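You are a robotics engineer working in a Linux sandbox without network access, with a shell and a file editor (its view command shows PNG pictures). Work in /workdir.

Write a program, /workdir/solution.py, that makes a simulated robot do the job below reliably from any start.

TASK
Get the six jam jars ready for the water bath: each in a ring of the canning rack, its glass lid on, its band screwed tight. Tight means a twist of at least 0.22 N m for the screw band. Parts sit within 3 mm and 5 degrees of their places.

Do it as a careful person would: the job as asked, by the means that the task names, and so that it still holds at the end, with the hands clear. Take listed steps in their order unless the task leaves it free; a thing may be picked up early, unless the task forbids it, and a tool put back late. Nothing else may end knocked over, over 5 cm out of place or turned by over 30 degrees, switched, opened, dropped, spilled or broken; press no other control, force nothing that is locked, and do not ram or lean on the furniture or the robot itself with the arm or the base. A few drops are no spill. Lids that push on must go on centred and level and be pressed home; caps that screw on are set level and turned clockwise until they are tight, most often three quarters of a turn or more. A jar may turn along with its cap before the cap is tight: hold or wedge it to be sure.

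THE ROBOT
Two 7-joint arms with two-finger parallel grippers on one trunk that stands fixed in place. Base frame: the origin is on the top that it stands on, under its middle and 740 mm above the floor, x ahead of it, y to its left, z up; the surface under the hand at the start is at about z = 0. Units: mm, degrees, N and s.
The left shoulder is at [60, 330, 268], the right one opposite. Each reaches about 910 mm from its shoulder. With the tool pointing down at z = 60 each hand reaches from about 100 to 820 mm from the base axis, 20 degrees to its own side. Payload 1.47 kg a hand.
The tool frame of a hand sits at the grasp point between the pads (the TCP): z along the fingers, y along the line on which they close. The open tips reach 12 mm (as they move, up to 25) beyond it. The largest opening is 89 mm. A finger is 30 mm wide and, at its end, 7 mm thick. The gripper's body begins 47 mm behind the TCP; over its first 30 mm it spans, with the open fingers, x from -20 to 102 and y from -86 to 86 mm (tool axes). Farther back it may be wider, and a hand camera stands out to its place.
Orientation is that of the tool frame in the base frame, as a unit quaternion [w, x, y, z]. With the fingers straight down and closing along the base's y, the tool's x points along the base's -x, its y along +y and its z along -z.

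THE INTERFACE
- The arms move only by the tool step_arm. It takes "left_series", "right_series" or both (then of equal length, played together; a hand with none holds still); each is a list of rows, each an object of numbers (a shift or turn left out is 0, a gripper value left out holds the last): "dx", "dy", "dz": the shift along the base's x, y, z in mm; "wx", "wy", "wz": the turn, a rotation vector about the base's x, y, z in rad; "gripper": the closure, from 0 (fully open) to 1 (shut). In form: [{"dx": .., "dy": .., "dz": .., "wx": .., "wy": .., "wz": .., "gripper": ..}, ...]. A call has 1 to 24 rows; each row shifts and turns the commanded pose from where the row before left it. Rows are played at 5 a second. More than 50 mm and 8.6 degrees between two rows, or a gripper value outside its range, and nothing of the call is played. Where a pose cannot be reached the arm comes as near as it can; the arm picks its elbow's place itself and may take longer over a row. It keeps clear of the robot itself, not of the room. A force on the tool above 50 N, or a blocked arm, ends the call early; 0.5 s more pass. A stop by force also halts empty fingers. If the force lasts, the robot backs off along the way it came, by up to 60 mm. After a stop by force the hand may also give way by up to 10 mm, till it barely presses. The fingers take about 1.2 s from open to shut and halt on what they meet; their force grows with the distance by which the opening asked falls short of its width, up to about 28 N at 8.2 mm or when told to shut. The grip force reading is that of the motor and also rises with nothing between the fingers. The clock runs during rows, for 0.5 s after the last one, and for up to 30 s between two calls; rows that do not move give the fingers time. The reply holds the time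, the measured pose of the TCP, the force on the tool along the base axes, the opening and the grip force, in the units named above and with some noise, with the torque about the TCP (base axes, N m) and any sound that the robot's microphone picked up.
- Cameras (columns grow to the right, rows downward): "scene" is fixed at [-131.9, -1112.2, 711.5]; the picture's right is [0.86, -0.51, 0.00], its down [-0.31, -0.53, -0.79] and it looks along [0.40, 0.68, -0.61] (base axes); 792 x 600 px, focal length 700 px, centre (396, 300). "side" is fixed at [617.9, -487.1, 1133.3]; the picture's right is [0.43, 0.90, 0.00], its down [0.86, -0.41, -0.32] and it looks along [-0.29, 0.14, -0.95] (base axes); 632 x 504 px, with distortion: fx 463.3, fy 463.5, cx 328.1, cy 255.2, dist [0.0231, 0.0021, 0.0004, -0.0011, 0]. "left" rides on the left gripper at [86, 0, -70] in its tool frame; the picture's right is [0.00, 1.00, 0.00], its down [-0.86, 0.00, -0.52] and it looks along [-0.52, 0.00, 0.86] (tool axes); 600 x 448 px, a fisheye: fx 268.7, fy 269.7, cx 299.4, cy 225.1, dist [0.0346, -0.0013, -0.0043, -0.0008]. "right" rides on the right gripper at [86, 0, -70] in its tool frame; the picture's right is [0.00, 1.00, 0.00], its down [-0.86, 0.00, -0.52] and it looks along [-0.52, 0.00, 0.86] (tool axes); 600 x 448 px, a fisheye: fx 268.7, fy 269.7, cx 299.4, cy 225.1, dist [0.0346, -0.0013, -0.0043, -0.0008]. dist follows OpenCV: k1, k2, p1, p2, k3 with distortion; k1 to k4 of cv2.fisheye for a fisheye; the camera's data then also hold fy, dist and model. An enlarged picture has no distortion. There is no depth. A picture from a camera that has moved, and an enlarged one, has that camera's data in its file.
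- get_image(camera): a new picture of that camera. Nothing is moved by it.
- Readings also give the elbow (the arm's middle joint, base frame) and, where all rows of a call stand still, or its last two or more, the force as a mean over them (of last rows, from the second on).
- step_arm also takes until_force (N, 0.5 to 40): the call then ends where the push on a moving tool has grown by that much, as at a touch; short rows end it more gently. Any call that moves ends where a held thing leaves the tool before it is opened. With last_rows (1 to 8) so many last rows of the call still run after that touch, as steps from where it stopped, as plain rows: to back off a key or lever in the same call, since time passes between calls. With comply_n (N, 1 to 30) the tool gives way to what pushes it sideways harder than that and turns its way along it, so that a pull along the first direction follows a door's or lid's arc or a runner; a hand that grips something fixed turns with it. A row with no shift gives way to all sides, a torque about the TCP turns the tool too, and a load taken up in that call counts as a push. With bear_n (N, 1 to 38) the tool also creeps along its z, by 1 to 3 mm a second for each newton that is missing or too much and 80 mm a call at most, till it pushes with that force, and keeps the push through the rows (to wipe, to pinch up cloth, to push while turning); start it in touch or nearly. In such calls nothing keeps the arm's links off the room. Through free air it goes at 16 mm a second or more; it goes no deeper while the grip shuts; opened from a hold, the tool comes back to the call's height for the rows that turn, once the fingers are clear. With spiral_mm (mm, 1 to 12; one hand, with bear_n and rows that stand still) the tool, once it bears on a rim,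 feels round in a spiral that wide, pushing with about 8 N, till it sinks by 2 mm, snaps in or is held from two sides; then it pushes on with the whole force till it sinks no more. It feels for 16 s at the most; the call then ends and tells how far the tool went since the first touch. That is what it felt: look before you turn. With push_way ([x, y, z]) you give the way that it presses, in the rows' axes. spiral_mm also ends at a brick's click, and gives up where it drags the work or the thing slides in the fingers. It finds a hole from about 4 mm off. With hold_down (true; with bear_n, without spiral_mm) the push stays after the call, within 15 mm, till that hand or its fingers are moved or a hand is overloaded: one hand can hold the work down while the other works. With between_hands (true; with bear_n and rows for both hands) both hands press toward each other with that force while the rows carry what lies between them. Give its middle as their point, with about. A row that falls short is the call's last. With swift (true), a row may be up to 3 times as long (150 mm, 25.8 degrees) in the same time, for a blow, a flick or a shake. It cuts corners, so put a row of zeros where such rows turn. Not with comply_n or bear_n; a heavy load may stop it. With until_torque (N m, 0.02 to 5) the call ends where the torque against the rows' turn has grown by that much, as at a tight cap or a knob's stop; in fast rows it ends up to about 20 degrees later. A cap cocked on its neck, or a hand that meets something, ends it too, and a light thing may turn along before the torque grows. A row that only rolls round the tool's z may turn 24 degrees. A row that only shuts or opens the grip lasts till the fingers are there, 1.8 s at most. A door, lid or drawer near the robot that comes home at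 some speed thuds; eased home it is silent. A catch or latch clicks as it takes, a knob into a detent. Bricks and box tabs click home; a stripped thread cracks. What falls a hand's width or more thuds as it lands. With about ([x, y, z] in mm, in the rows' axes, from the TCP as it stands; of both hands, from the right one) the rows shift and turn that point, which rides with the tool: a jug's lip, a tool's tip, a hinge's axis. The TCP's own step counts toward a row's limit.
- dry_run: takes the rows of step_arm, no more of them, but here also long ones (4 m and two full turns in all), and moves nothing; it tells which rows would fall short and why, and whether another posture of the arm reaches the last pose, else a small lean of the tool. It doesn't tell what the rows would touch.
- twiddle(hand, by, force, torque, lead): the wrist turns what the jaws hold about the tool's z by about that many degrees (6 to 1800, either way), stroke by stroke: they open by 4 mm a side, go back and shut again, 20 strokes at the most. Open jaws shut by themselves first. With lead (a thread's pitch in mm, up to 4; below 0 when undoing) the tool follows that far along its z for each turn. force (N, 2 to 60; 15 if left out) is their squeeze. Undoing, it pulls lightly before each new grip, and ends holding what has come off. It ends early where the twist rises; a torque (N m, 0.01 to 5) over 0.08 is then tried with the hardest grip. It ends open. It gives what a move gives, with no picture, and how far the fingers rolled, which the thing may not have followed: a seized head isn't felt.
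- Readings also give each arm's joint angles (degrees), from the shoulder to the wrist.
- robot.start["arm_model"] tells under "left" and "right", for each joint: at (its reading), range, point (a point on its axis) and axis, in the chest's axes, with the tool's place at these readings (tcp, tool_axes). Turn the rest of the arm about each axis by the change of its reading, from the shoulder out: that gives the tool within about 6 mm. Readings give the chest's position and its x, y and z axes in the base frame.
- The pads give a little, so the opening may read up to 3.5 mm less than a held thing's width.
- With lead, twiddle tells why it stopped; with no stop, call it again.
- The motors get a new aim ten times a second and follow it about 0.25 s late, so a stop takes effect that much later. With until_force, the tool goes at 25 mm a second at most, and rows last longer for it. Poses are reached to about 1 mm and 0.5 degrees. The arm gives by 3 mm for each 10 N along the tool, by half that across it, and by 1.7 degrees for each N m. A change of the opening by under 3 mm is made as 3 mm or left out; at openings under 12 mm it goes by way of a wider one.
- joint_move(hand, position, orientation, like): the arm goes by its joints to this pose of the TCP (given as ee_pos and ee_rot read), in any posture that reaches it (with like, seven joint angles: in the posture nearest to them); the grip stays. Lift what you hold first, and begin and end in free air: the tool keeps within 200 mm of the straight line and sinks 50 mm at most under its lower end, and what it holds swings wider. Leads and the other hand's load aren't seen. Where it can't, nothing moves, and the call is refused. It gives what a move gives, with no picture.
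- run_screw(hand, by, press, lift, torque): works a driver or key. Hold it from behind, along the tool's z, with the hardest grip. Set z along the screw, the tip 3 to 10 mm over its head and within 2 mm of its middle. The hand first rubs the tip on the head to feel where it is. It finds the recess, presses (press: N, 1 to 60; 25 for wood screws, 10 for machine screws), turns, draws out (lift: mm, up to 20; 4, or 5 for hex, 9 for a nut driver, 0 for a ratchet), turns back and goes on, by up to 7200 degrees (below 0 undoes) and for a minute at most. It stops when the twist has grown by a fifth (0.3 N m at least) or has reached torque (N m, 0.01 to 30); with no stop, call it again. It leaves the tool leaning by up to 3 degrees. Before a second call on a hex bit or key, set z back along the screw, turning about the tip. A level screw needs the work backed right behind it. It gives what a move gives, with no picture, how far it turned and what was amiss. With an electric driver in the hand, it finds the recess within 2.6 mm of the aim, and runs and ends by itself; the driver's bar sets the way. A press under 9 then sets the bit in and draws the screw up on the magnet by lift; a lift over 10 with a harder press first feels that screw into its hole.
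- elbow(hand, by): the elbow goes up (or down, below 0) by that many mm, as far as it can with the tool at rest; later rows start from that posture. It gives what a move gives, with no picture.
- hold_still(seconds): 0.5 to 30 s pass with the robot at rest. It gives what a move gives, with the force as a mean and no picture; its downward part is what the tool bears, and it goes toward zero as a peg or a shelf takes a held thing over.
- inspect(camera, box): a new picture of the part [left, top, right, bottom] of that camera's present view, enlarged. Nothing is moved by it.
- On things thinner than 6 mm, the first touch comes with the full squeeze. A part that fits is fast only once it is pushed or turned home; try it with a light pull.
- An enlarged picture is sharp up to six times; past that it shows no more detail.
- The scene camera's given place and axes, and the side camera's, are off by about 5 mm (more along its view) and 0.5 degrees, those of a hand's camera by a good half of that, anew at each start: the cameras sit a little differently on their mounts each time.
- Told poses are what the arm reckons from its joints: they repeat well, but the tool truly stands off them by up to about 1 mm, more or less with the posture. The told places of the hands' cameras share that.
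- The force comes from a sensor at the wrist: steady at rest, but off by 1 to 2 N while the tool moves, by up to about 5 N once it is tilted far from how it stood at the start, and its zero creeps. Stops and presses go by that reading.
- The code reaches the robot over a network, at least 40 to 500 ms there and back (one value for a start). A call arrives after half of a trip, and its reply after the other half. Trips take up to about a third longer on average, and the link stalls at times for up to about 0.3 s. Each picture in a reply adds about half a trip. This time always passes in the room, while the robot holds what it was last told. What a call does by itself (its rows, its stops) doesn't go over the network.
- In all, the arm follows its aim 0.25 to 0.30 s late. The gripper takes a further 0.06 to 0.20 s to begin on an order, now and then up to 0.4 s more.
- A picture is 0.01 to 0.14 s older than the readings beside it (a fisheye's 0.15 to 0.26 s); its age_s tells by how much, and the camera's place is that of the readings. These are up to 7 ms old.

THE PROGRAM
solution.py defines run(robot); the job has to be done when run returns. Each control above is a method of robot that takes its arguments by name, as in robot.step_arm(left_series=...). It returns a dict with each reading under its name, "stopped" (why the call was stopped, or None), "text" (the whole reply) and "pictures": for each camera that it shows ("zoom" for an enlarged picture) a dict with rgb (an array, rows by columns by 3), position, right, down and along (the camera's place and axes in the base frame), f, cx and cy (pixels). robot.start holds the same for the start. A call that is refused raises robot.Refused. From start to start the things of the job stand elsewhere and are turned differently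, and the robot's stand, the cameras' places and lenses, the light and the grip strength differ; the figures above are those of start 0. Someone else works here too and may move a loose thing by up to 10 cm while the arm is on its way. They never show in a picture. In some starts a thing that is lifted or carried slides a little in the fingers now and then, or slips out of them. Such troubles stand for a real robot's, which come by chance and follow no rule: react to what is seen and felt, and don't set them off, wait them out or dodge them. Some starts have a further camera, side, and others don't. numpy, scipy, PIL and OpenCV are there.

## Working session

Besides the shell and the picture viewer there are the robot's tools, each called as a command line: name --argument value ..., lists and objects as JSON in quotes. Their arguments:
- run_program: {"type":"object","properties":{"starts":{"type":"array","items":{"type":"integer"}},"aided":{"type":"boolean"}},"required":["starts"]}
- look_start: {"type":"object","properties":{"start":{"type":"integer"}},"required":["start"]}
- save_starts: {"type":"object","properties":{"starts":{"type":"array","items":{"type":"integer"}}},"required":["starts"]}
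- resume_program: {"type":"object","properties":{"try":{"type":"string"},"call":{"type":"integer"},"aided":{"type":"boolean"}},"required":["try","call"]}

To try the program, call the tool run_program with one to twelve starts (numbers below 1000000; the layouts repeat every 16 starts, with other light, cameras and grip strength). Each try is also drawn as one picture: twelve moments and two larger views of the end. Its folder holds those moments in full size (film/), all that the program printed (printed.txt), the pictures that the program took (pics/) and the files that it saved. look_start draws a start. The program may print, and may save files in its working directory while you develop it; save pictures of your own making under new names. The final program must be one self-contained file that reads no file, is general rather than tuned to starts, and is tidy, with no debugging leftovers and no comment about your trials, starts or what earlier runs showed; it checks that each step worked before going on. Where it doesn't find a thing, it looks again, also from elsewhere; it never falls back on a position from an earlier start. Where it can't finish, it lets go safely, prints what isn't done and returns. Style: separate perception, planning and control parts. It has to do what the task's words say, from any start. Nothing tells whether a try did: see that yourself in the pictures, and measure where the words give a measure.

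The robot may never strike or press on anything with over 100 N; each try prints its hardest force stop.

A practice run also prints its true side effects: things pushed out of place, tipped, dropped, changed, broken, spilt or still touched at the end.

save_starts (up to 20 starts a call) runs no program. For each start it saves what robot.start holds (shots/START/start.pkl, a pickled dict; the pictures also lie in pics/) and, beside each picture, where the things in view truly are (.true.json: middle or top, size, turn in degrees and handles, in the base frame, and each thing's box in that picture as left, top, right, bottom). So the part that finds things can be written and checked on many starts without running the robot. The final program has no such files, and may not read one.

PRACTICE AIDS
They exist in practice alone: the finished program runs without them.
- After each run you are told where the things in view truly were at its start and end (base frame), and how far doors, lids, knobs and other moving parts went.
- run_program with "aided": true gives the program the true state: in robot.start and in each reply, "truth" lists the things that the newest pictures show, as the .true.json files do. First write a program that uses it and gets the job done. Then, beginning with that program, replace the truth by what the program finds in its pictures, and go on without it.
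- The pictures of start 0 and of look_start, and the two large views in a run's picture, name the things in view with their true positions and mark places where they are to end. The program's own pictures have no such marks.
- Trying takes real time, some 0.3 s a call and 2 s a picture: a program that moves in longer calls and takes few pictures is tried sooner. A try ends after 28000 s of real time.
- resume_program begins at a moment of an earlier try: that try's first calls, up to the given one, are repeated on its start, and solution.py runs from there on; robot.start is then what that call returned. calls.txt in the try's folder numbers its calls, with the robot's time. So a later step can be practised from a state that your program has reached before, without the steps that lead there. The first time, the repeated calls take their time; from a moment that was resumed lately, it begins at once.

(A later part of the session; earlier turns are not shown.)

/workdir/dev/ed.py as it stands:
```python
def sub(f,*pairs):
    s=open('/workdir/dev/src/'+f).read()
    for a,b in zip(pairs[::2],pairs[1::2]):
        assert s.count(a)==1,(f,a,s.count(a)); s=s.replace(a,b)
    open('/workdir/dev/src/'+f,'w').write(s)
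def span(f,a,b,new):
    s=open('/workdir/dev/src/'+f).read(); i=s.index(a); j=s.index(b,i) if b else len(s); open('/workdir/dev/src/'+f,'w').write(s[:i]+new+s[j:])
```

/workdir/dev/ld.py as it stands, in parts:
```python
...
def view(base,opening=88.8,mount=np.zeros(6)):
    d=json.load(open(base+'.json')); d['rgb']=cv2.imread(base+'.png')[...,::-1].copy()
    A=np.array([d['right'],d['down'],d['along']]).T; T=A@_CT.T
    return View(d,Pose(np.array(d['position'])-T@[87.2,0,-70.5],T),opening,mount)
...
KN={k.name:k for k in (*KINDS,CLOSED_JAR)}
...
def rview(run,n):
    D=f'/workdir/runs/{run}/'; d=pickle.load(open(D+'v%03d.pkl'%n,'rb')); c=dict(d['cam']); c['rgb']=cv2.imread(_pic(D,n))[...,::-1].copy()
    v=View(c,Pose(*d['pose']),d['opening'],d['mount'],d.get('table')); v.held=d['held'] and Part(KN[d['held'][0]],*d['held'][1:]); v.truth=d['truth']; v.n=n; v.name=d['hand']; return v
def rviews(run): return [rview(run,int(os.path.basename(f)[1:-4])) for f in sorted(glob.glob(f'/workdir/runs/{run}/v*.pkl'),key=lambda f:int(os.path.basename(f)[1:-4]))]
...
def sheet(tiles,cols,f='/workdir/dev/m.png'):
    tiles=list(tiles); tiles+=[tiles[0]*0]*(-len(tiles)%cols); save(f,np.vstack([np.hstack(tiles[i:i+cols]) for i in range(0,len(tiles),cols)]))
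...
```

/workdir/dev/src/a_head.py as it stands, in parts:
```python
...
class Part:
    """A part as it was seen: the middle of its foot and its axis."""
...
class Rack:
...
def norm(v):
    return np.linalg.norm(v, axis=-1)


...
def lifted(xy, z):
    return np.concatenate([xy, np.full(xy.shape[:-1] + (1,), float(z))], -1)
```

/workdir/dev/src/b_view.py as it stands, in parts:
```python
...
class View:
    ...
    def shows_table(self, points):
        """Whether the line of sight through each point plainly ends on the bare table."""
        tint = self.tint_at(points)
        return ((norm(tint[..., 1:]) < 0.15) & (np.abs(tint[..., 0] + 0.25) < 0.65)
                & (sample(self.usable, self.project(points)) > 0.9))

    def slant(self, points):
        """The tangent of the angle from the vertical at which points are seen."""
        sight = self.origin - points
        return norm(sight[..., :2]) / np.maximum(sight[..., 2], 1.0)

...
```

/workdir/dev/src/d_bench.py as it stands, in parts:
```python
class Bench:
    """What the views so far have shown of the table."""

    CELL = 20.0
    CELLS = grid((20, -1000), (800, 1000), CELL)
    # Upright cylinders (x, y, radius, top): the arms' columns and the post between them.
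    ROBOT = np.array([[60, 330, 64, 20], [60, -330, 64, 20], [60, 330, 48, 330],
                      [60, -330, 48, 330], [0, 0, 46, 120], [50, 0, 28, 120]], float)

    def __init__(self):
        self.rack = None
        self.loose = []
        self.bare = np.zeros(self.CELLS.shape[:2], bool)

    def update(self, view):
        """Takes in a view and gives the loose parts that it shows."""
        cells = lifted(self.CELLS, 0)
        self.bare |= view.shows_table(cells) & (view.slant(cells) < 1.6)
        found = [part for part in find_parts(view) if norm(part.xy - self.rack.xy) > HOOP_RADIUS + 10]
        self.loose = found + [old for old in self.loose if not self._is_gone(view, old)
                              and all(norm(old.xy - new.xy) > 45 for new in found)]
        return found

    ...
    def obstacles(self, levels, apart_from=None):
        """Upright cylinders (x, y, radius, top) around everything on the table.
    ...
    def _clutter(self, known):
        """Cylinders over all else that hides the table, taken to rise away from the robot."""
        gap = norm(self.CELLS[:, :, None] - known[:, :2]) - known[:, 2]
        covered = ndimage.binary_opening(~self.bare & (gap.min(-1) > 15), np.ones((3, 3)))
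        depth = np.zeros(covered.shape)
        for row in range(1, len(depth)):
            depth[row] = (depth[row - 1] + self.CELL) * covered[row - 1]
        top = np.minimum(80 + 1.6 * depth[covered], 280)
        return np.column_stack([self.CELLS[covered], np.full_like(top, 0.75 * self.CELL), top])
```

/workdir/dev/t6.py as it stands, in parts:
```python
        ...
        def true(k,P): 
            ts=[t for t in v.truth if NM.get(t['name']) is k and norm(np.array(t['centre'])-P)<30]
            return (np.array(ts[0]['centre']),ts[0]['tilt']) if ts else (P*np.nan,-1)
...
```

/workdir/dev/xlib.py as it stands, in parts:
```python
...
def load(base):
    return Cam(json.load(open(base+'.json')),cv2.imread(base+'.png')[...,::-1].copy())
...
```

```bash
cd /workdir && for s in 10 8 1 5 12 3; do echo "== $s"; python3 - <<EOF
import re
L=open('/workdir/runs/019_start$s/log.txt').read().split('\n')
out=[]
for l in L:
    if 'screw ring' in l: out.append(dict(h=l.split('screw ring')[1],s=[],t=[],hd=[],g=[]))
    elif out and 'stroke sunk' in l: out[-1]['s'].append(float(l.split('sunk')[1].split()[0])); out[-1]['z']=re.findall(r'\[([^\]]*)\]',l)[1].split()[2]
    elif out and 'twist' in l: out[-1]['t'].append(float(l.split('twist')[1].split()[0])); out[-1]['hd'].append(float(l.split('heading')[1].split()[0]))
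    elif out and 'lifted shift' in l: out[-1]['sh']=l.split('shift')[1].split()[0]
    elif out and 'touched gap' in l: out[-1]['g'].append(float(l.split('gap')[1].split()[0]))
for o in out: print(o['h'],o['s'],o.get('z'),'sh',o.get('sh'),o['t'],'turn %.0f'%((o['hd'][0]-o['hd'][-1])%360) if o['hd'] else '',o['g'])
print('retries',sum('touched' in l and 'offset [ 0.  0.]' not in l for l in L))
EOF
done
```

```text
== 10
 1 [ 378.4  150.4] left [1.7, 2.7, 2.8, 0.6] 93.7 sh 0 [-0.1, -0.11, -0.13, -0.11, -0.13, -0.17, -0.15, -0.1, -0.18, -0.25, -0.23, -0.11, -0.35, 0.05, -0.13, 0.02, 0.16, 0.77] turn 13 [0.5]
 2 [ 336.3   82.6] left [3.2, 2.7, 1.9, 0.3] 93.6 sh 0 [-0.1, -0.09, -0.09, -0.13, -0.15, -0.13, -0.15, -0.19, -0.23, -0.17, -0.18, -0.21, -0.18, -0.09, -0.18, -0.05, 0.09, 0.6] turn 15 [0.5]
 0 [ 457.5  148.8] left [1.5, 3.6, 2.1, 0.1] 94.4 sh 0 [-0.12, -0.15, -0.06, -0.19, -0.1, -0.18, -0.04, -0.26, -0.21, -0.15, -0.17, -0.08, 0.03, -0.13, 0.07, 0.02, -0.06, -0.14, 0.04, -0.03, -0.18, -0.05, 0.04, 0.11, 0.71] turn 17 [0.8]
 3 [ 374.8   11.9] left [0.9, 2.2, 3.8, 2.8, 1.0] 92. sh 0 [-0.16, -0.18, -0.2, -0.16, -0.14, -0.09, -0.15, -0.26, -0.11, -0.29, -0.36, -0.21, -0.31, -0.09, 0.15, 0.69] turn 11 [0.7]
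 5 [ 496.2   78.6] left [3.3, 3.4, 1.2] 95.7 sh 0 [-0.03, -0.02, -0.07, -0.12, -0.09, -0.07, -0.08, -0.1, -0.14, -0.17, -0.08, -0.03, -0.22, 0.06, 0.1, 0.4, 0.07, 0.0, -0.31, -0.3, -0.01, -0.19, -0.17, -0.25, 0.12, 0.74] turn 84 [30.0, 32.4, 0.0]
 4 [ 454.7    9.9] left [2.1, 3.4, 2.9, 0.7] 95.2 sh 0 [0.02, 0.04, 0.04, -0.02, 0.04, -0.02, -0.02, -0.07, -0.13, -0.11, -0.14, -0.14, -0.2, -0.2, -0.21, -0.09, -0.16, -0.22, -0.07, -0.06, -0.01, -0.23, -0.4, 0.08, 0.25, 0.32, 0.7] turn 222 [0.7]
retries 12
== 8
 0 [ 425.5 -440.3] right [2.6, 2.4, 2.2, 1.1] 94. sh 0 [-0.11, -0.09, -0.15, -0.2, -0.23, -0.06, -0.34, -0.19, -0.19, -0.07, -0.22, -0.01, 0.06, 0.12, 0.56] turn 11 [0.3]
 1 [ 356.  -400.4] right [3.6, 2.4, 2.8, 1.0] 91.7 sh 0 [-0.04, -0.11, -0.13, -0.1, -0.09, -0.17, -0.13, -0.19, -0.22, -0.17, -0.17, -0.19, 0.07, -0.2, 0.01, 0.06, 0.11, 0.84] turn 13 [0.7]
 2 [ 287.  -440.9] right [3.2, 1.5, 3.2, 1.1] 93.1 sh 0 [-0.04, -0.01, -0.16, -0.14, -0.13, -0.19, -0.17, -0.17, -0.05, -0.07, -0.08, -0.14, -0.2, -0.09, -0.13, -0.18, -0.25, -0.21, -0.13, -0.21, -0.22, -0.16, -0.07, -0.15, -0.04, -0.11, -0.08, -0.03, 0.13, 0.58] turn 19 [0.5]
 3 [ 287. -521.] right [1.2, 3.3, 3.7, 2.5, 0.0] 91.1 sh 0 [-0.04, -0.13, -0.13, -0.15, -0.16, -0.13, -0.23, -0.16, -0.19, -0.22, -0.1, -0.17, -0.07, 0.07, 0.12, 0.55] turn 12 [13.2, 32.3, 35.5, 34.2, 33.3, 2.5]
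 4 [ 356.6 -560.8] right [3.2, 3.3, 2.8, 1.4] 91.9 sh 40 [-0.07, 0.09, 0.33, 0.35, 0.47] turn 8 [0.0]
 5 [ 425.9 -520.1] right [2.8, 3.8, 1.3] 94.1 sh 40 [-0.03, -0.06, -0.14, -0.13, -0.08, -0.14, -0.17, -0.12, -0.12, -0.2, -0.17, -0.29, -0.25, -0.18, -0.08, 0.0, -0.09, -0.11, -0.19, 0.13, 0.46] turn 16 [0.9]
retries 8
== 1
 2 [301.8 -53.1] right [2.8, 3.4, 2.8, 1.9, 1.2] 92.5 sh 0 [-0.11, -0.14, -0.14, -0.15, -0.2, -0.21, -0.19, -0.22, -0.19, -0.27, -0.2, -0.07, 0.16, 0.63] turn 12 [-0.9]
 3 [ 310.5 -132.6] right [4.6, 3.1, 0.5] 93.6 sh 0 [-0.12, -0.11, -0.15, -0.14, -0.19, -0.22, -0.1, -0.14, -0.24, -0.06, -0.22, -0.01, -0.18, -0.12, 0.11, 0.76] turn 14 [33.3, 32.4, 31.2, 23.3, 33.7, 0.3]
 4 [ 383.4 -164.7] right [3.7, 3.5, 2.4, 1.5, 1.7] 89.5 sh 0 [-0.09, -0.12, -0.13, -0.04, -0.03, -0.12, -0.08, -0.15, -0.02, -0.1, -0.07, -0.14, -0.06, -0.18, -0.22, 0.03, -0.22, -0.22, -0.13, -0.11, 0.09, 0.37, 0.46] turn 18 [0.3]
 5 [ 448.4 -117.3] right [2.9, 2.8, 3.1, 1.4] 90.4 sh 0 [-0.03, -0.12, -0.14, -0.06, -0.14, -0.09, -0.11, -0.12, -0.28, -0.22, -0.18, -0.26, 0.04, 0.08, 0.66] turn 13 [-1.3]
 1 [366.6  -5.7] right [1.5, 3.1, 2.1, 2.2, 2.4] 87.3 sh 0 [-0.14, -0.07, -0.18, -0.16, -0.08, -0.16, -0.17, -0.09, -0.05, -0.15, 0.0, -0.15, -0.02, -0.2, -0.15, -0.07, -0.12, -0.07, 0.11, 0.57] turn 14 [29.8, 32.1, -1.2]
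 0 [439.1 -37.9] right [4.0, 3.0, 0.0] 95.7 sh 0 [-0.08, -0.14, -0.11, -0.19, -0.08, -0.21, -0.25, 0.06, -0.27, -0.11, -0.38, -0.27, -0.09, -0.27, -0.02, -0.06, -0.09, -0.23, -0.1, -0.21, -0.32, -0.06, -0.21, -0.28, -0.26, -0.08, -0.2, -0.21, -0.04, -0.06] turn 20 [35.4, 2.7]
retries 13
== 5
 2 [ 301.4   42.2] left [2.3, 4.2, 0.9] 93.5 sh 0 [-0.08, -0.12, -0.14, -0.17, -0.18, -0.18, -0.13, -0.08, 0.13, 0.5] turn 10 [33.2, 31.8, 32.0, 32.1, 32.5, 0.2]
 3 [309.5 -37.2] left [3.9, 3.6, -0.2] 94.7 sh 0 [-0.12, -0.13, -0.13, -0.09, -0.14, -0.16, -0.18, -0.18, 0.01, -0.27, -0.24, -0.23, -0.36, -0.35, 0.11, 0.53] turn 15 [0.1]
 0 [ 438.5   57.7] left [3.6, 4.4, 1.5, 0.0] 91.4 sh 0 [-0.1, -0.14, -0.15, -0.18, -0.14, -0.07, -0.15, -0.01, -0.03, -0.18, -0.07, -0.16, -0.16, 0.11, 0.46] turn 12 [0.4]
 4 [382.9 -69.3] left [4.2, 4.0, 3.8, 2.7, -0.2] 91. sh 0 [-0.12, -0.07, -0.13, -0.1, -0.17, -0.13, -0.08, -0.17, -0.23, -0.15, -0.04, 0.0, -0.17, -0.29, -0.09, -0.02, -0.27, -0.11, 0.12, 0.77] turn 15 [0.4]
 5 [447.  -21.3] left [4.6, 2.6, 0.6] 92.4 sh 0 [-0.13, -0.15, -0.12, -0.13, -0.1, -0.2, -0.2, -0.23, -0.17, 0.01, -0.17, -0.13, 0.03, 0.1, 0.78] turn 13 [-1.5]
retries 27
== 12
 0 [ 395.4 -247.9] right [3.7, 4.4, 1.2] 94.9 sh 0 [-0.09, -0.11, -0.11, -0.15, -0.19, -0.16, -0.17, -0.13, -0.21, -0.15, 0.02, -0.25, 0.17, 0.6] turn 12 [0.5]
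 1 [ 326.2 -207. ] right [1.5, 2.7, 1.7, 2.4, 1.3] 93.4 sh 0 [-0.04, -0.1, -0.1, -0.04, -0.09, -0.13, -0.14, 0.02, 0.01, -0.19, -0.01, -0.14, -0.07, -0.02, -0.2, 0.16, 0.52] turn 16 [-0.4]
 2 [ 256.4 -246. ] right [2.1, 2.6, 2.7, 2.5, 1.3] 92.5 sh 0 [-0.11, -0.13, -0.14, -0.17, -0.17, -0.2, -0.14, -0.23, -0.14, -0.2, -0.14, -0.12, 0.1, 0.47] turn 13 [0.3]
 3 [ 255.7 -326.3] right [1.6, 2.5, 1.0] 98.3 sh 0 [0.04, -0.03, 0.05, 0.05, 0.05, -0.01, 0.02, -0.1, -0.1, -0.05, -0.12, -0.04, -0.02, -0.19, -0.01, -0.19, -0.16, -0.19, -0.16, -0.24, -0.12, -0.29, -0.17, -0.07, -0.12, -0.1, -0.24, 0.06, -0.05, 0.04] turn 257 []
retries 8
== 3
 1 [ 362.9  183.4] left [3.4, 1.9, 2.5, 0.1] 92.5 sh 0 [-0.12, -0.14, -0.07, -0.15, -0.16, 0.01, -0.09, 0.0, -0.2, -0.04, -0.16, 0.09, 0.59] turn 10 [0.2]
 2 [ 293.5  143.9] left [3.3, 2.3, 1.3] 95.5 sh 0 [-0.09, -0.12, -0.09, -0.13, -0.16, -0.17, -0.2, -0.22, -0.21, -0.17, -0.12, -0.17, -0.13, -0.02, 0.0, -0.17, 0.02, 0.12, 0.56] turn 14 [29.2, 31.8, -1.6]
 3 [ 292.3   63.9] left [1.4, 3.7, 2.0, 1.6, 0.7] 88.7 sh 0 [-0.08, -0.11, -0.09, -0.13, -0.17, -0.14, -0.11, -0.23, -0.15, -0.27, -0.23, -0.37, -0.15, -0.22, -0.21, 0.17, 0.7] turn 13 [0.5]
 0 [ 431.7  141.9] left [2.1, 3.2, 1.9, 1.8, -0.1] 91.9 sh 0 [0.06, -0.11, -0.18, -0.06, -0.15, -0.22, -0.19, -0.24, -0.15, -0.04, -0.08, 0.12, 0.73] turn 11 [0.6]
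 4 [ 361.1   22.8] left [3.1, 1.3] 98. sh 0 [0.03, 0.03, 0.02, 0.04, -0.02, -0.02, -0.01, -0.07, -0.11, -0.11, -0.15, -0.15, -0.14, -0.13, -0.11, -0.18, -0.05, -0.22, -0.27, -0.07, -0.12, -0.22, -0.33, -0.11, -0.22, -0.16, -0.3, -0.03, -0.1, -0.01] turn 289 [0.4]
 5 [ 430.3   61.7] left [0.9, 3.4, 3.8, 2.0, 0.3] 92.2 sh 0 [-0.03, 0.01, -0.06, -0.07, -0.01, -0.04, 0.02, 0.06, 0.05, -0.01, 0.07, 0.06, 0.06, 0.05, 0.06, 0.05, 0.06, 0.05, 0.04, 0.05, 0.04, 0.06, 0.03, 0.04, 0.04, 0.03, 0.04, 0.03, 0.02, 0.02] turn 3 []
retries 10
```

```bash
cd /workdir && grep -h "twist\|holder\|lifted" runs/018_start3/log.txt | head -30 | cut -c1-220; echo; grep -n "screw ring" runs/019_start10/log.txt; awk '/screw ring/{c++} c==1' runs/019_start10/log.txt | grep -v "stop:" | cut -c1-200; ls runs/019_start10/ck*; tail -5 runs/019_start10/calls.txt
```

```text
126:[511 988s] screw ring 1 [ 378.4  150.4] left
173:[603 1160s] screw ring 2 [ 336.3   82.6] left
220:[689 1316s] screw ring 0 [ 457.5  148.8] left
281:[789 1492s] screw ring 3 [ 374.8   11.9] left
325:[875 1656s] screw ring 5 [ 496.2   78.6] left
385:[981 1848s] screw ring 4 [ 454.7    9.9] left
[511 988s] screw ring 1 [ 378.4  150.4] left
[522 1009s]    rack [ 415.8   80.5] 58.69 0.39
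[522 1009s]    band [-0.4  1.5  0. ] score 0.98 [-38, -40, 56, 135, 34, 73, 120]
[529 1025s]    stroke sunk 1.7 [ 378.7  151.2  101.5] [24, -8, 5, 149, 1, 39, -152]
[533 1036s]    stroke sunk 2.7 [ 377.8  151.4   97.2] [25, -7, 5, 149, 1, 38, -151]
[537 1047s]    stroke sunk 2.8 [ 377.8  151.4   94.4] [25, -7, 5, 149, 1, 38, -151]
[541 1059s]    stroke sunk 0.6 [ 378.2  151.3   93.7] [25, -7, 4, 149, 1, 37, -151]
[548 1071s]    lifted shift 0 weight [-0.1  0.  -3.7]
[554 1082s]    holder 57.6 [11, 16, 28, 134, 121, 65, 23] turner F, M [ 0.4  0.7 -3.5] [ 0.   0.2 -0.1]
[556 1085s]    twist -0.10 heading 89.2 0.69
[558 1088s]    twist -0.11 heading 88.2 0.66
[560 1090s]    twist -0.13 heading 87.7 0.66
[562 1093s]    twist -0.11 heading 87.1 0.63
[564 1096s]    twist -0.13 heading 86.5 0.71
[566 1099s]    twist -0.17 heading 85.9 0.74
[568 1101s]    twist -0.15 heading 85.2 0.72
[570 1104s]    twist -0.10 heading 84.6 0.65
[572 1107s]    twist -0.18 heading 84.0 0.78
[574 1110s]    twist -0.25 heading 83.4 0.83
[576 1112s]    twist -0.23 heading 82.6 0.85
[578 1115s]    twist -0.11 heading 81.9 0.68
[580 1118s]    twist -0.35 heading 81.2 0.93
[582 1121s]    twist 0.05 heading 80.2 0.49
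[584 1124s]    twist -0.13 heading 79.8 0.68
[586 1126s]    twist 0.02 heading 79.3 0.55
[588 1129s]    twist 0.16 heading 78.6 0.42
[590 1132s]    twist 0.77 heading 76.1 -0.22
[597 1144s]    held [  0.1   0.6  83.7] slid [ 0.   0.5  0. ] turned 0.0 score 0.91 [15, -20, 14, 138, 5, 61, 56]
[597 1144s]    rack [ 416.3   80.7] 58.65 0.45
[601 1157s]    touched gap 0.5 offset [ 0.  0.] off [ 0.5 -0.1]
runs/019_start10/ck116.pkl
runs/019_start10/ck138.pkl
runs/019_start10/ck159.pkl
runs/019_start10/ck204.pkl
runs/019_start10/ck225.pkl
runs/019_start10/ck245.pkl
runs/019_start10/ck265.pkl
runs/019_start10/ck289.pkl
runs/019_start10/ck309.pkl
runs/019_start10/ck333.pkl
runs/019_start10/ck353.pkl
runs/019_start10/ck377.pkl
runs/019_start10/ck420.pkl
runs/019_start10/ck444.pkl
runs/019_start10/ck467.pkl
runs/019_start10/ck487.pkl
runs/019_start10/ck511.pkl
runs/019_start10/ck603.pkl
runs/019_start10/ck689.pkl
runs/019_start10/ck76.pkl
runs/019_start10/ck789.pkl
runs/019_start10/ck875.pkl
runs/019_start10/ck96.pkl
runs/019_start10/ck981.pkl
1082 2045.0 s step_arm
1083 2047.2 s step_arm
1084 2051.4 s step_arm
1085 2053.0 s step_arm
1086 2054.5 s step_arm
```

```bash
cd /workdir && ls dev; cat dev/x1.py; python3 - <<'EOF'
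import pickle,glob
f=sorted(glob.glob('/workdir/runs/019_start10/v*.pkl'),key=lambda f:int(f.split('/v')[-1][:-4]))[-1]
d=pickle.load(open(f,'rb'))
for t in d['truth'][:16]: print(t)
EOF
```

```text
__pycache__
build.py
cand.pkl
ed.py
g1.py
g2.py
hold0.py
hold1.py
kin0.py
lay.py
ld.py
m.png
m_scene0.png
m_scene1.png
m_side0.png
m_side1.png
mont.py
mos.py
mounts.pkl
o1.py
rackfit0.py
src
t1.py
t10.py
t2.py
t3.py
t4.py
t5.py
t6.py
t7.py
t8.py
t9.py
x1.py
xlib.py
def experiment(job):
    L, R = job.arms
    def show(tag): print(tag, '%.1f' % _R.clock, R.pose.position, joints(R), [l for l in R.link.readings['text'].split('\n') if not l.startswith(('left_', 'right_', 'chest', 'clock', 'truth'))])
    try: job.rise(R, 260)
    except Setback as s: print(s)
    show('rise'); print([k for k in R.link.readings if not k.startswith(('left_', 'right_'))])
    R.play([row((0, -40, 0))] * 3); show('-120 y')
    R.play([row((20, 0, 0))] * 3); show('+60 x')
    R.play([row((0, -40, 0))] * 15); show('-600 y')
    R.roll(150); show('near')
    R.link.call('elbow', hand='right', by=300); show('elbow')
    R.roll(-150); show('near')
    R.go_by_joints(R.pose, [0, -40, 0, 150, 0, 70, joints(R)[6]]); show('joints')
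{'name': 'canning rack', 'centre': [416.0, 81.0, 35.0], 'size': [231.0, 253.0, 69.0], 'yaw': 179.0, 'tilt': 0, 'foot_top_z': [0.0, 69.0]}
{'name': 'red jam jar', 'centre': [379.0, 151.0, 48.0], 'size': [58.0, 58.0, 80.0], 'yaw': -63.0, 'tilt': 0, 'foot_top_z': [8.0, 88.0]}
{'name': 'glass lid', 'centre': [336.0, 81.0, 89.0], 'size': [52.0, 52.0, 13.0], 'yaw': -108.0, 'tilt': 0, 'foot_top_z': [82.0, 95.0]}
{'name': 'red jam jar', 'centre': [454.0, 12.0, 176.0], 'size': [58.0, 58.0, 80.0], 'yaw': -69.0, 'tilt': 0, 'foot_top_z': [135.0, 216.0]}
{'name': 'glass lid', 'centre': [497.0, 80.0, 89.0], 'size': [52.0, 52.0, 13.0], 'yaw': 113.0, 'tilt': 0, 'foot_top_z': [82.0, 95.0]}
{'name': 'red jam jar', 'centre': [376.0, 12.0, 48.0], 'size': [58.0, 58.0, 80.0], 'yaw': 162.0, 'tilt': 0, 'foot_top_z': [8.0, 88.0]}
{'name': 'glass lid', 'centre': [458.0, 151.0, 88.0], 'size': [52.0, 52.0, 13.0], 'yaw': 82.0, 'tilt': 0, 'foot_top_z': [82.0, 95.0]}
{'name': 'red jam jar', 'centre': [497.0, 80.0, 48.0], 'size': [58.0, 58.0, 80.0], 'yaw': -137.0, 'tilt': 0, 'foot_top_z': [8.0, 88.0]}
{'name': 'glass lid', 'centre': [455.0, 11.0, 216.0], 'size': [52.0, 52.0, 13.0], 'yaw': 19.0, 'tilt': 0, 'foot_top_z': [209.0, 223.0]}
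{'name': 'red jam jar', 'centre': [458.0, 150.0, 48.0], 'size': [58.0, 58.0, 80.0], 'yaw': 57.0, 'tilt': 0, 'foot_top_z': [8.0, 88.0]}
{'name': 'glass lid', 'centre': [378.0, 151.0, 88.0], 'size': [52.0, 52.0, 13.0], 'yaw': -174.0, 'tilt': 0, 'foot_top_z': [82.0, 95.0]}
{'name': 'red jam jar', 'centre': [336.0, 81.0, 48.0], 'size': [58.0, 58.0, 80.0], 'yaw': -119.0, 'tilt': 0, 'foot_top_z': [8.0, 88.0]}
{'name': 'glass lid', 'centre': [376.0, 12.0, 89.0], 'size': [52.0, 52.0, 13.0], 'yaw': -145.0, 'tilt': 0, 'foot_top_z': [82.0, 95.0]}
{'name': 'screw band', 'centre': [458.0, 150.0, 87.0], 'size': [59.0, 58.0, 22.0], 'yaw': -133.0, 'tilt': 0, 'foot_top_z': [76.0, 97.0]}
{'name': 'screw band', 'centre': [497.0, 80.0, 87.0], 'size': [59.0, 58.0, 22.0], 'yaw': -141.0, 'tilt': 0, 'foot_top_z': [76.0, 98.0]}
{'name': 'screw band', 'centre': [379.0, 151.0, 87.0], 'size': [59.0, 58.0, 22.0], 'yaw': 31.0, 'tilt': 0, 'foot_top_z': [76.0, 97.0]}
```

```bash
cd /workdir && for s in 10 8 1 5 12 3; do echo "== $s"; python3 - <<EOF
import re
L=open('/workdir/runs/019_start$s/log.txt').read().split('\n')
out=[]
for l in L:
    m=re.match(r'\[(\d+) \d+s\] (jar|lid|band|screw) ',l)
    if m and 'ring' in l: out.append(dict(n=m[1],k=m[2],g=[],lean=''))
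    elif out and 'touched gap' in l: out[-1]['g'].append(float(l.split('gap')[1].split()[0]))
    elif out and 'lean' in l: out[-1]['lean']=l.split('lean')[1].split()[0]
print(' | '.join('%s%s L%s %s'%(o['k'][0],o['n'],o['lean'],o['g']) for o in out if o['k']!='screw' and (len(o['g'])!=1 or o['lean']!='0')))
EOF
done; awk '$1>="[395" && $1<="[440" && length($1)==4' runs/019_start5/log.txt | cut -c1-190
```

```text
== 10
j159 L0 [33.3, 31.3, 30.6, 31.5, 31.5, -0.3] | j204 L8 [0.5] | l289 L16 [-0.1] | l309 L8 [0.2] | l333 L16 [0.2] | b353 L0 [6.1, -0.1] | b377 L0 [12.7, 12.9, 12.3, 5.5, 13.7, -0.2] | b444 L0 [12.9, 0.2] | b487 L16 [-0.1]
== 8
j157 L16 [0.2] | l258 L8 [0.1] | b318 L0 [] | b338 L0 [5.9, 12.8, 13.0, 12.9, 6.1, 0.1]
== 1
j76 L0 [33.1, 0.3] | l284 L8 [-0.5] | l307 L16 [0.3] | b372 L0 [6.1, 13.0, 13.4, 13.4, 0.3] | b405 L8 [8.7, 0.3] | b449 L16 [0.2]
== 5
j180 L8 [33.1, 31.5, 30.2, 32.3, 31.2, -0.5] | l230 L0 [] | l272 L16 [-0.3] | l314 L8 [-0.0] | l355 L16 [-0.3] | b379 L0 [6.1, 5.8, 12.7, 12.7, 13.0, 12.1, 6.2, 12.5, 12.6, 12.3] | b462 L0 [6.0, 13.2, 12.8, 12.8, 12.7, 12.6, 0.2] | b529 L0 [5.8, 0.1] | b554 L0 [5.7, 0.1] | b578 L0 [] | b602 L0 [] | b630 L0 [] | b658 L24 [6.2, 5.5, 12.7, 12.8, 13.0, -0.0]
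== 12
j121 L0 [33.0, 32.2, 20.4, 31.9, 32.5, -0.3] | j206 L8 [-0.2] | l288 L24 [0.5] | l308 L24 [-0.0] | l329 L32 [0.4] | b349 L0 [6.1, 13.0, 12.6, 13.2, 0.2]
== 3
j180 L16 [-0.1] | l242 L8 [0.1] | l285 L8 [0.5] | l305 L8 [-0.1] | b368 L0 [6.0, 12.9, 12.8, 13.2, 0.2] | b445 L0 [13.6, 13.1, 12.8, 12.8, 13.4, 0.4]
[395 659s]    held [-0.4  0.3 25.1] slid [ 0.   0.3 -0. ] turned 0.0 score 0.67 [-17, -17, 51, 127, 15, 64, 8]
[395 659s]    rack [ 374.2   10. ] 36.32 0.54
[395 659s]    base (array([ 0.3, -0.5]), '0.94')
[399 666s]    touched gap 6.1 offset [ 0.  0.] off [ 0.4  0.1]
[403 671s]    touched gap 5.8 offset [ 1.1  0.4] off [ 0.9  0.1]
[406 675s]    touched gap 12.7 offset [-1.1 -0.4] off [-0.7  0.2]
[409 679s]    touched gap 12.7 offset [-0.4  1.1] off [ 0.2  1.2]
[412 682s]    touched gap 13.0 offset [ 0.4 -1.1] off [-0.1 -1.2]
[417 690s]    held [-0.4  0.3 25.1] slid [-0.  0.  0.] turned 0.0 score 0.60 [-5, -14, 41, 127, 10, 64, -138]
[417 690s]    rack [ 374.   10.] 36.41 0.53
[417 690s]    base (array([ 0.8, -0.3]), '0.92')
[420 696s]    touched gap 12.1 offset [ 0.  0.] off [ 0.1 -0.3]
[424 701s]    touched gap 6.2 offset [-1.2  0.2] off [-1.3  0.2]
[427 704s]    touched gap 12.5 offset [ 1.2 -0.2] off [ 1.2 -0. ]
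[430 708s]    touched gap 12.6 offset [-0.2 -1.2] off [ 0.4 -1.1]
[433 711s]    touched gap 12.3 offset [ 0.2  1.2] off [-0.6  1.3]
[434 712s] SETBACK the band does not go home in ring 5
[439 721s]    held [-0.4  0.4 25.1] slid [ 0.   0.1  0. ] turned 0.0 score 0.92 [11, 19, 19, 107, -8, 55, 75]
```

```bash
cd /workdir && awk '$1>="[570" && $1<="[615" && length($1)==4' runs/019_start5/log.txt | cut -c1-190; awk '$1>="[312" && $1<="[345" && length($1)==4' runs/019_start8/log.txt | cut -c1-190; cat dev/t6.py
```

```text
[570 920s]    touched gap 5.7 offset [ 0.  0.] off [-0.3  0.3]
[574 925s]    touched gap 0.1 offset [ 0.2  1.2] off [ 1.3  0.9]
[578 929s] band [523.6 -76.7] right ring 1 [ 365.2   89.5] (0, 8, 16, 24, 32)
[583 936s]    pick [523.5 -76.6] moved 0.2 room 8.0 score 0.99 lean 0 [-100, -27, 122, 109, 26, 58, 12]
[585 940s] SETBACK the fingers met something on their way round the band
[598 958s]    rack [ 374.1   10.3] 36.31 0.49
[602 964s]    rack [ 374.2   10.4] 36.37 0.51
[602 964s] read rack [2, 2, 3, 3, 3, 3] was [2, 2, 3, 3, 3, 3]
[602 964s] jar 0 []
[602 964s] lid 0 []
[602 964s] band 2 [[524, -76], [123, -216]]
[602 964s] closed jar 0 []
[602 964s] band [523.8 -76.2] right ring 1 [ 365.3   89.9] (0, 8, 16, 24, 32)
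[611 982s]    pick [523.8 -76.5] moved 0.3 room 8.4 score 0.99 lean 0 [-12, 21, 45, 110, -18, 56, 43]
[613 985s] SETBACK the fingers met something on their way round the band
[314 570s]    touched gap -0.1 offset [ 0.  0.] off [ 0.2  0.2]
[318 574s] band [ 215.6 -749.7] right ring 2 [ 286.9 -440.9] (0, 8, 16, 24, 32)
[323 581s]    pick [ 215.9 -749.4] moved 0.4 room 25.0 score 0.97 lean 0 [-47, 2, -23, 129, 1, 50, 9]
[325 586s] SETBACK the fingers met something on their way round the band
[334 596s]    rack [ 356.6 -480.2] 30.21 0.58
[338 603s]    rack [ 356.7 -480.5] 30.26 0.56
[338 603s] read rack [2, 2, 2, 3, 2, 2] was [2, 2, 2, 3, 2, 2]
[338 603s] jar 0 []
[338 603s] lid 0 []
[338 603s] band 5 [[431, -662], [326, -655], [166, -720], [428, -754], [483, -862]]
[338 603s] closed jar 0 []
[338 603s] band [ 166.1 -719.7] right ring 2 [ 287.3 -440.8] (0, 8, 16, 24, 32)
[343 613s]    pick [ 166.2 -720.4] moved 0.6 room 25.0 score 0.97 lean 0 [-65, -6, -9, 138, -2, 49, 91]
from ld import *
tiles=[]
for run in sys.argv[2:]:
    for v in rviews(run):
        def true(k,P): 
            ts=[t for t in v.truth if NM.get(t['name']) is k and norm(np.array(t['centre'])-P)<30]
            return (np.array(ts[0]['centre']),ts[0]['tilt']) if ts else (P*np.nan,-1)
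        if v.held and v.held.kind.name in sys.argv[1].split(','):
            h=find_held(v,v.held); k=h.kind
            w=v.hand.world(h); mid=w.foot+(40 if k is CLOSED_JAR else k.height/2)*w.axis; c,tl=true(JAR if k is CLOSED_JAR else k,mid)
            print(run,v.n,k.name,'moved',h.foot-v.held.foot,'tilt %.1f'%w.tilt,tl,'err(tool)',(mid-c)@v.hand.axes,'%.2f'%h.score)
            P,_,s=v.outline(k.body,w.foot,w.axis)
            tiles.append(crop(v,mid,110 if k.height<50 else 150,320,[P[s]],text=f'{run} {v.n}'))
sheet(tiles[:25],5)
```

```bash
cd /workdir/dev && cat > t9.py <<'EOF'
from ld import *
T=[]
for run,n in (('019_start5',583),('019_start5',611),('019_start8',323)):
    v=rview(run,n); T.append(v.rgb.astype(np.uint8))
    print(run,n,v.hand.position,v.hand.heading,v.opening,[(t['name'],t['centre'],t['tilt']) for t in v.truth if norm(np.array(t['centre'][:2])-v.hand.position[:2])<110])
sheet(T,3)
EOF
python3 t9.py; sed -n '583,590p' ../runs/019_start5/calls.txt;  sed -n '322,328p' ../runs/019_start8/calls.txt; sed -n '342,347p' ../runs/019_start8/calls.txt; ls ../runs/019_start5 | grep -v pkl
```

```text
019_start5 583 [522.4 -76.8 149.7] -1.0312972179978743 72.8 [('red jam jar', [447.0, -23.0, 48.0], 0), ('glass lid', [446.0, -23.0, 89.0], 0), ('screw band', [447.0, -23.0, 93.0], 0)]
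019_start5 611 [523.8 -76.7 150. ] -1.3750327092782015 72.8 [('red jam jar', [447.0, -23.0, 48.0], 0), ('glass lid', [446.0, -23.0, 89.0], 0), ('screw band', [447.0, -23.0, 93.0], 0)]
019_start8 323 [ 215.3 -749.9  149.8] -79.69893290107802 73.5 []
583 936.1 s get_image
584 937.7 s step_arm
585 939.5 s step_arm
586 939.7 s dry_run
587 941.4 s step_arm
588 942.7 s step_arm
589 943.9 s hold_still
590 944.0 s get_image
322 581.1 s hold_still
323 581.4 s get_image
324 583.1 s step_arm
325 585.5 s step_arm
326 585.7 s dry_run
327 587.5 s step_arm
328 589.0 s step_arm
342 613.4 s hold_still
343 613.7 s get_image
344 615.4 s step_arm
345 617.8 s step_arm
346 620.0 s step_arm
347 620.3 s dry_run
calls.txt
film
film.png
log.txt
pics
printed.txt
solution.py
```

View /workdir/dev/m.png

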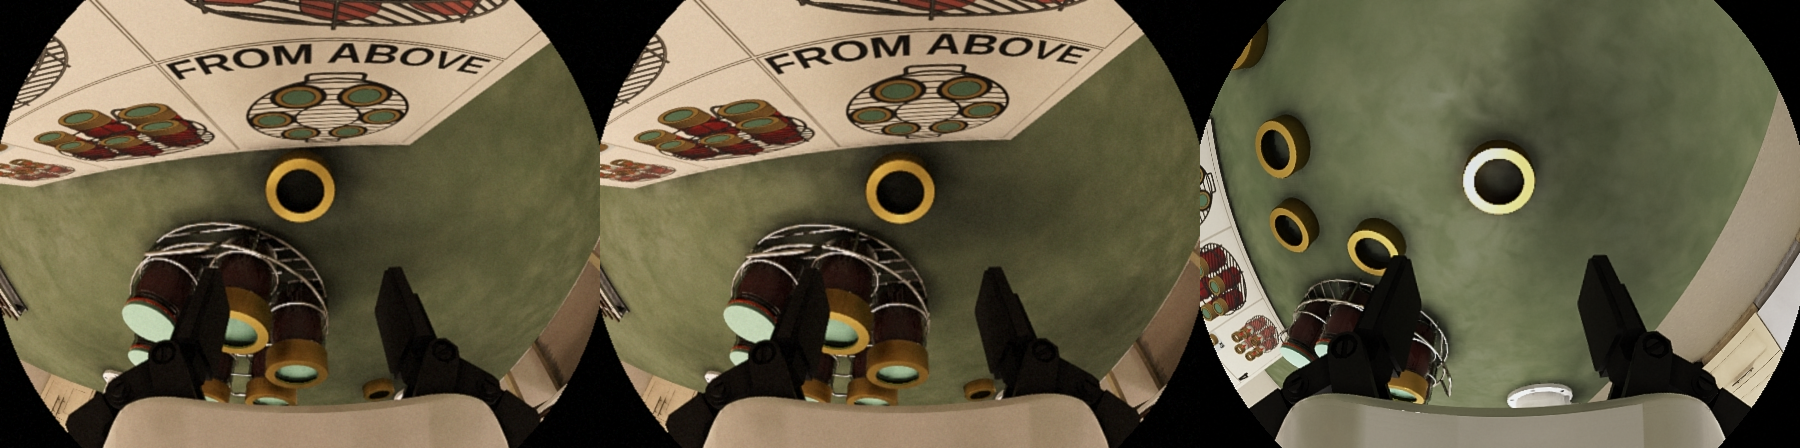

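```bash
cd /workdir/dev && cat t10.py && cat > t9.py <<'EOF'
from ld import *
T=[]
for s in (5,10,8,1,12,3):
    fs=sorted(glob.glob(f'/workdir/runs/019_start{s}/ck*.pkl'),key=lambda f:int(f.split('/ck')[1][:-4]))
    for f in (fs[0],fs[-1]):
        c=pickle.load(open(f,'rb')); im=np.repeat((c['bare']*200).astype(np.uint8)[::-1,::-1,None],3,2)
        T.append(cv2.resize(im,None,fx=6,fy=5,interpolation=0))
sheet(T,2)
EOF
python3 t9.py; python3 - <<'EOF'
import json,glob
for s in range(16):
    seen={}
    for f in glob.glob(f'/workdir/shots/{s}/**/*.true.json',recursive=True):
        d=json.load(open(f)); d=d['things'] if isinstance(d,dict) and 'things' in d else d
        for t in d:
            if t['name'] not in('red jam jar','glass lid','screw band'): seen[t['name']]={k:t[k] for k in t if k in('centre','size','yaw')}
    print(s,seen)
EOF
```

```text
from ld import *
import types
# offline dry test of choose on checkpoints
def note(*a): pass
def mkjob(ck,start=0):
    r=types.SimpleNamespace(start=pickle.load(open(f'/workdir/shots/{start}/start.pkl','rb'))); job=Job(r); c=pickle.load(open(ck,'rb')); b=job.bench
    job.stages=c['stages']; b.rack=Rack(*c['rack']); b.loose=[Part(KN[p[0]],*p[1:]) for p in c['loose']]; b.bare=c['bare']; return job
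for run in sys.argv[1:]:
    job=mkjob(min(glob.glob(f'/workdir/runs/{run}/ck*.pkl'),key=lambda f:int(f.split('ck')[-1][:-4]))); t=time.time(); print(run,job.bench.rack)
    for stage in range(3):
        out=[]
        for _ in range(6):
            ch=job.choose(job.bench.parts(KINDS[stage]),[r for r in range(6) if job.stages[r]==stage])
            if not ch: out.append('none'); break
            a,p,r,l=ch; job.bench.forget(p); job.stages[r]+=1; a.station=None; job.other(a).station='parked'
            out.append('%s %d>%d%s'%(a.hand[0],norm(p.xy-a.shoulder[:2]),norm(job.bench.rack.ring(r)-a.shoulder[:2]),'' if l and l[0]==0 else l))
        print('  ',*out,sep=' | ')
    print('%.1f s'%(time.time()-t))
0 {'canning rack': {'centre': [378.0, -288.0, 35.0], 'size': [231.0, 253.0, 69.0], 'yaw': -93.0}}
1 {'canning rack': {'centre': [375.0, -87.0, 35.0], 'size': [231.0, 253.0, 69.0], 'yaw': -83.0}}
2 {'canning rack': {'centre': [355.0, 110.0, 35.0], 'size': [231.0, 253.0, 69.0], 'yaw': -90.0}}
3 {'canning rack': {'centre': [362.0, 103.0, 35.0], 'size': [231.0, 253.0, 69.0], 'yaw': -91.0}}
4 {'canning rack': {'centre': [378.0, 100.0, 35.0], 'size': [231.0, 253.0, 69.0], 'yaw': -95.0}}
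5 {'canning rack': {'centre': [374.0, 10.0, 35.0], 'size': [231.0, 253.0, 69.0], 'yaw': -84.0}}
6 {'canning rack': {'centre': [366.0, 102.0, 35.0], 'size': [231.0, 253.0, 69.0], 'yaw': 89.0}}
7 {'canning rack': {'centre': [367.0, -295.0, 35.0], 'size': [231.0, 253.0, 69.0], 'yaw': -92.0}}
8 {'canning rack': {'centre': [357.0, -481.0, 35.0], 'size': [231.0, 253.0, 69.0], 'yaw': -90.0}}
9 {'canning rack': {'centre': [355.0, 110.0, 35.0], 'size': [231.0, 253.0, 69.0], 'yaw': -90.0}}
10 {'canning rack': {'centre': [416.0, 81.0, 35.0], 'size': [231.0, 253.0, 69.0], 'yaw': 179.0}}
11 {'canning rack': {'centre': [355.0, 10.0, 35.0], 'size': [231.0, 253.0, 69.0], 'yaw': -90.0}}
12 {'canning rack': {'centre': [326.0, -287.0, 35.0], 'size': [231.0, 253.0, 69.0], 'yaw': -91.0}}
13 {'canning rack': {'centre': [355.0, 110.0, 35.0], 'size': [231.0, 253.0, 69.0], 'yaw': -90.0}}
14 {'canning rack': {'centre': [357.0, 213.0, 35.0], 'size': [231.0, 253.0, 69.0], 'yaw': 88.0}}
15 {'canning rack': {'centre': [368.0, 9.0, 35.0], 'size': [231.0, 253.0, 69.0], 'yaw': -91.0}}
```

View /workdir/dev/m.png

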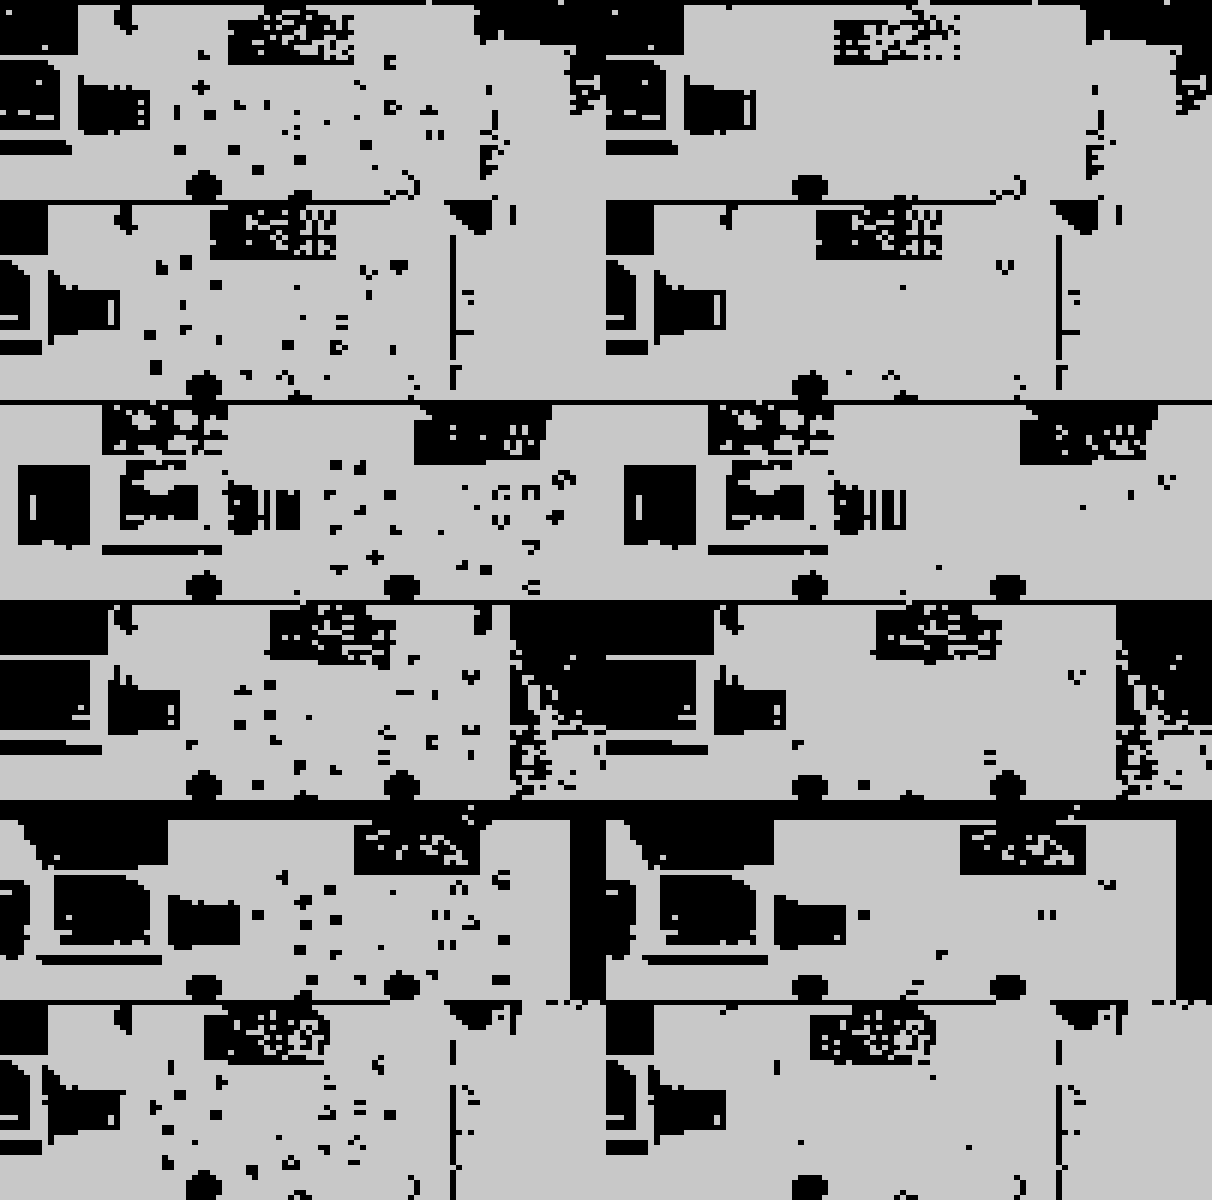

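```bash
cd /workdir/dev && python3 - <<'EOF'
from ed import *
sub('d_bench.py',"        self.bare |= view.shows_table(cells) & (view.slant(cells) < 1.6)\n","        self.bare |= ndimage.binary_opening(view.shows_table(cells) & (view.slant(cells) < 1.6), self.PATCH)\n",
"(gap.min(-1) > 15), np.ones((3, 3)))","(gap.min(-1) > 15), self.PATCH)",
"    # Upright cylinders (x, y, radius, top): the arms'","    PATCH = np.ones((3, 3))\n    # Upright cylinders (x, y, radius, top): the arms'")
EOF
cat > t9.py <<'EOF'
from ld import *
T=[]
for s in (5,10,8,1,12,3):
    fs=sorted(glob.glob(f'/workdir/runs/019_start{s}/ck*.pkl'),key=lambda f:int(f.split('/ck')[1][:-4]))
    vs=rviews(f'019_start{s}'); b=Bench(); cells=lifted(b.CELLS,0)
    for f in (fs[0],fs[-1]):
        c=pickle.load(open(f,'rb'))
        for v in vs:
            if v.n<=c['n']: b.bare|=ndimage.binary_opening(v.shows_table(cells)&(v.slant(cells)<1.6),b.PATCH)
        b.rack=Rack(*c['rack']); b.loose=[Part(KN[p[0]],*p[1:]) for p in c['loose']]
        im=np.repeat((b.bare*200).astype(np.uint8)[...,None],3,2)
        for o in b.obstacles([0]*6):
            if o[2]==15: im[int((o[0]-20)/20),int((o[1]+1000)/20)]=(min(255,o[3]),0,0)
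        T.append(cv2.resize(im[::-1,::-1],None,fx=6,fy=5,interpolation=0))
sheet(T,2)
EOF
python3 t9.py
```

```text
(no output)
```

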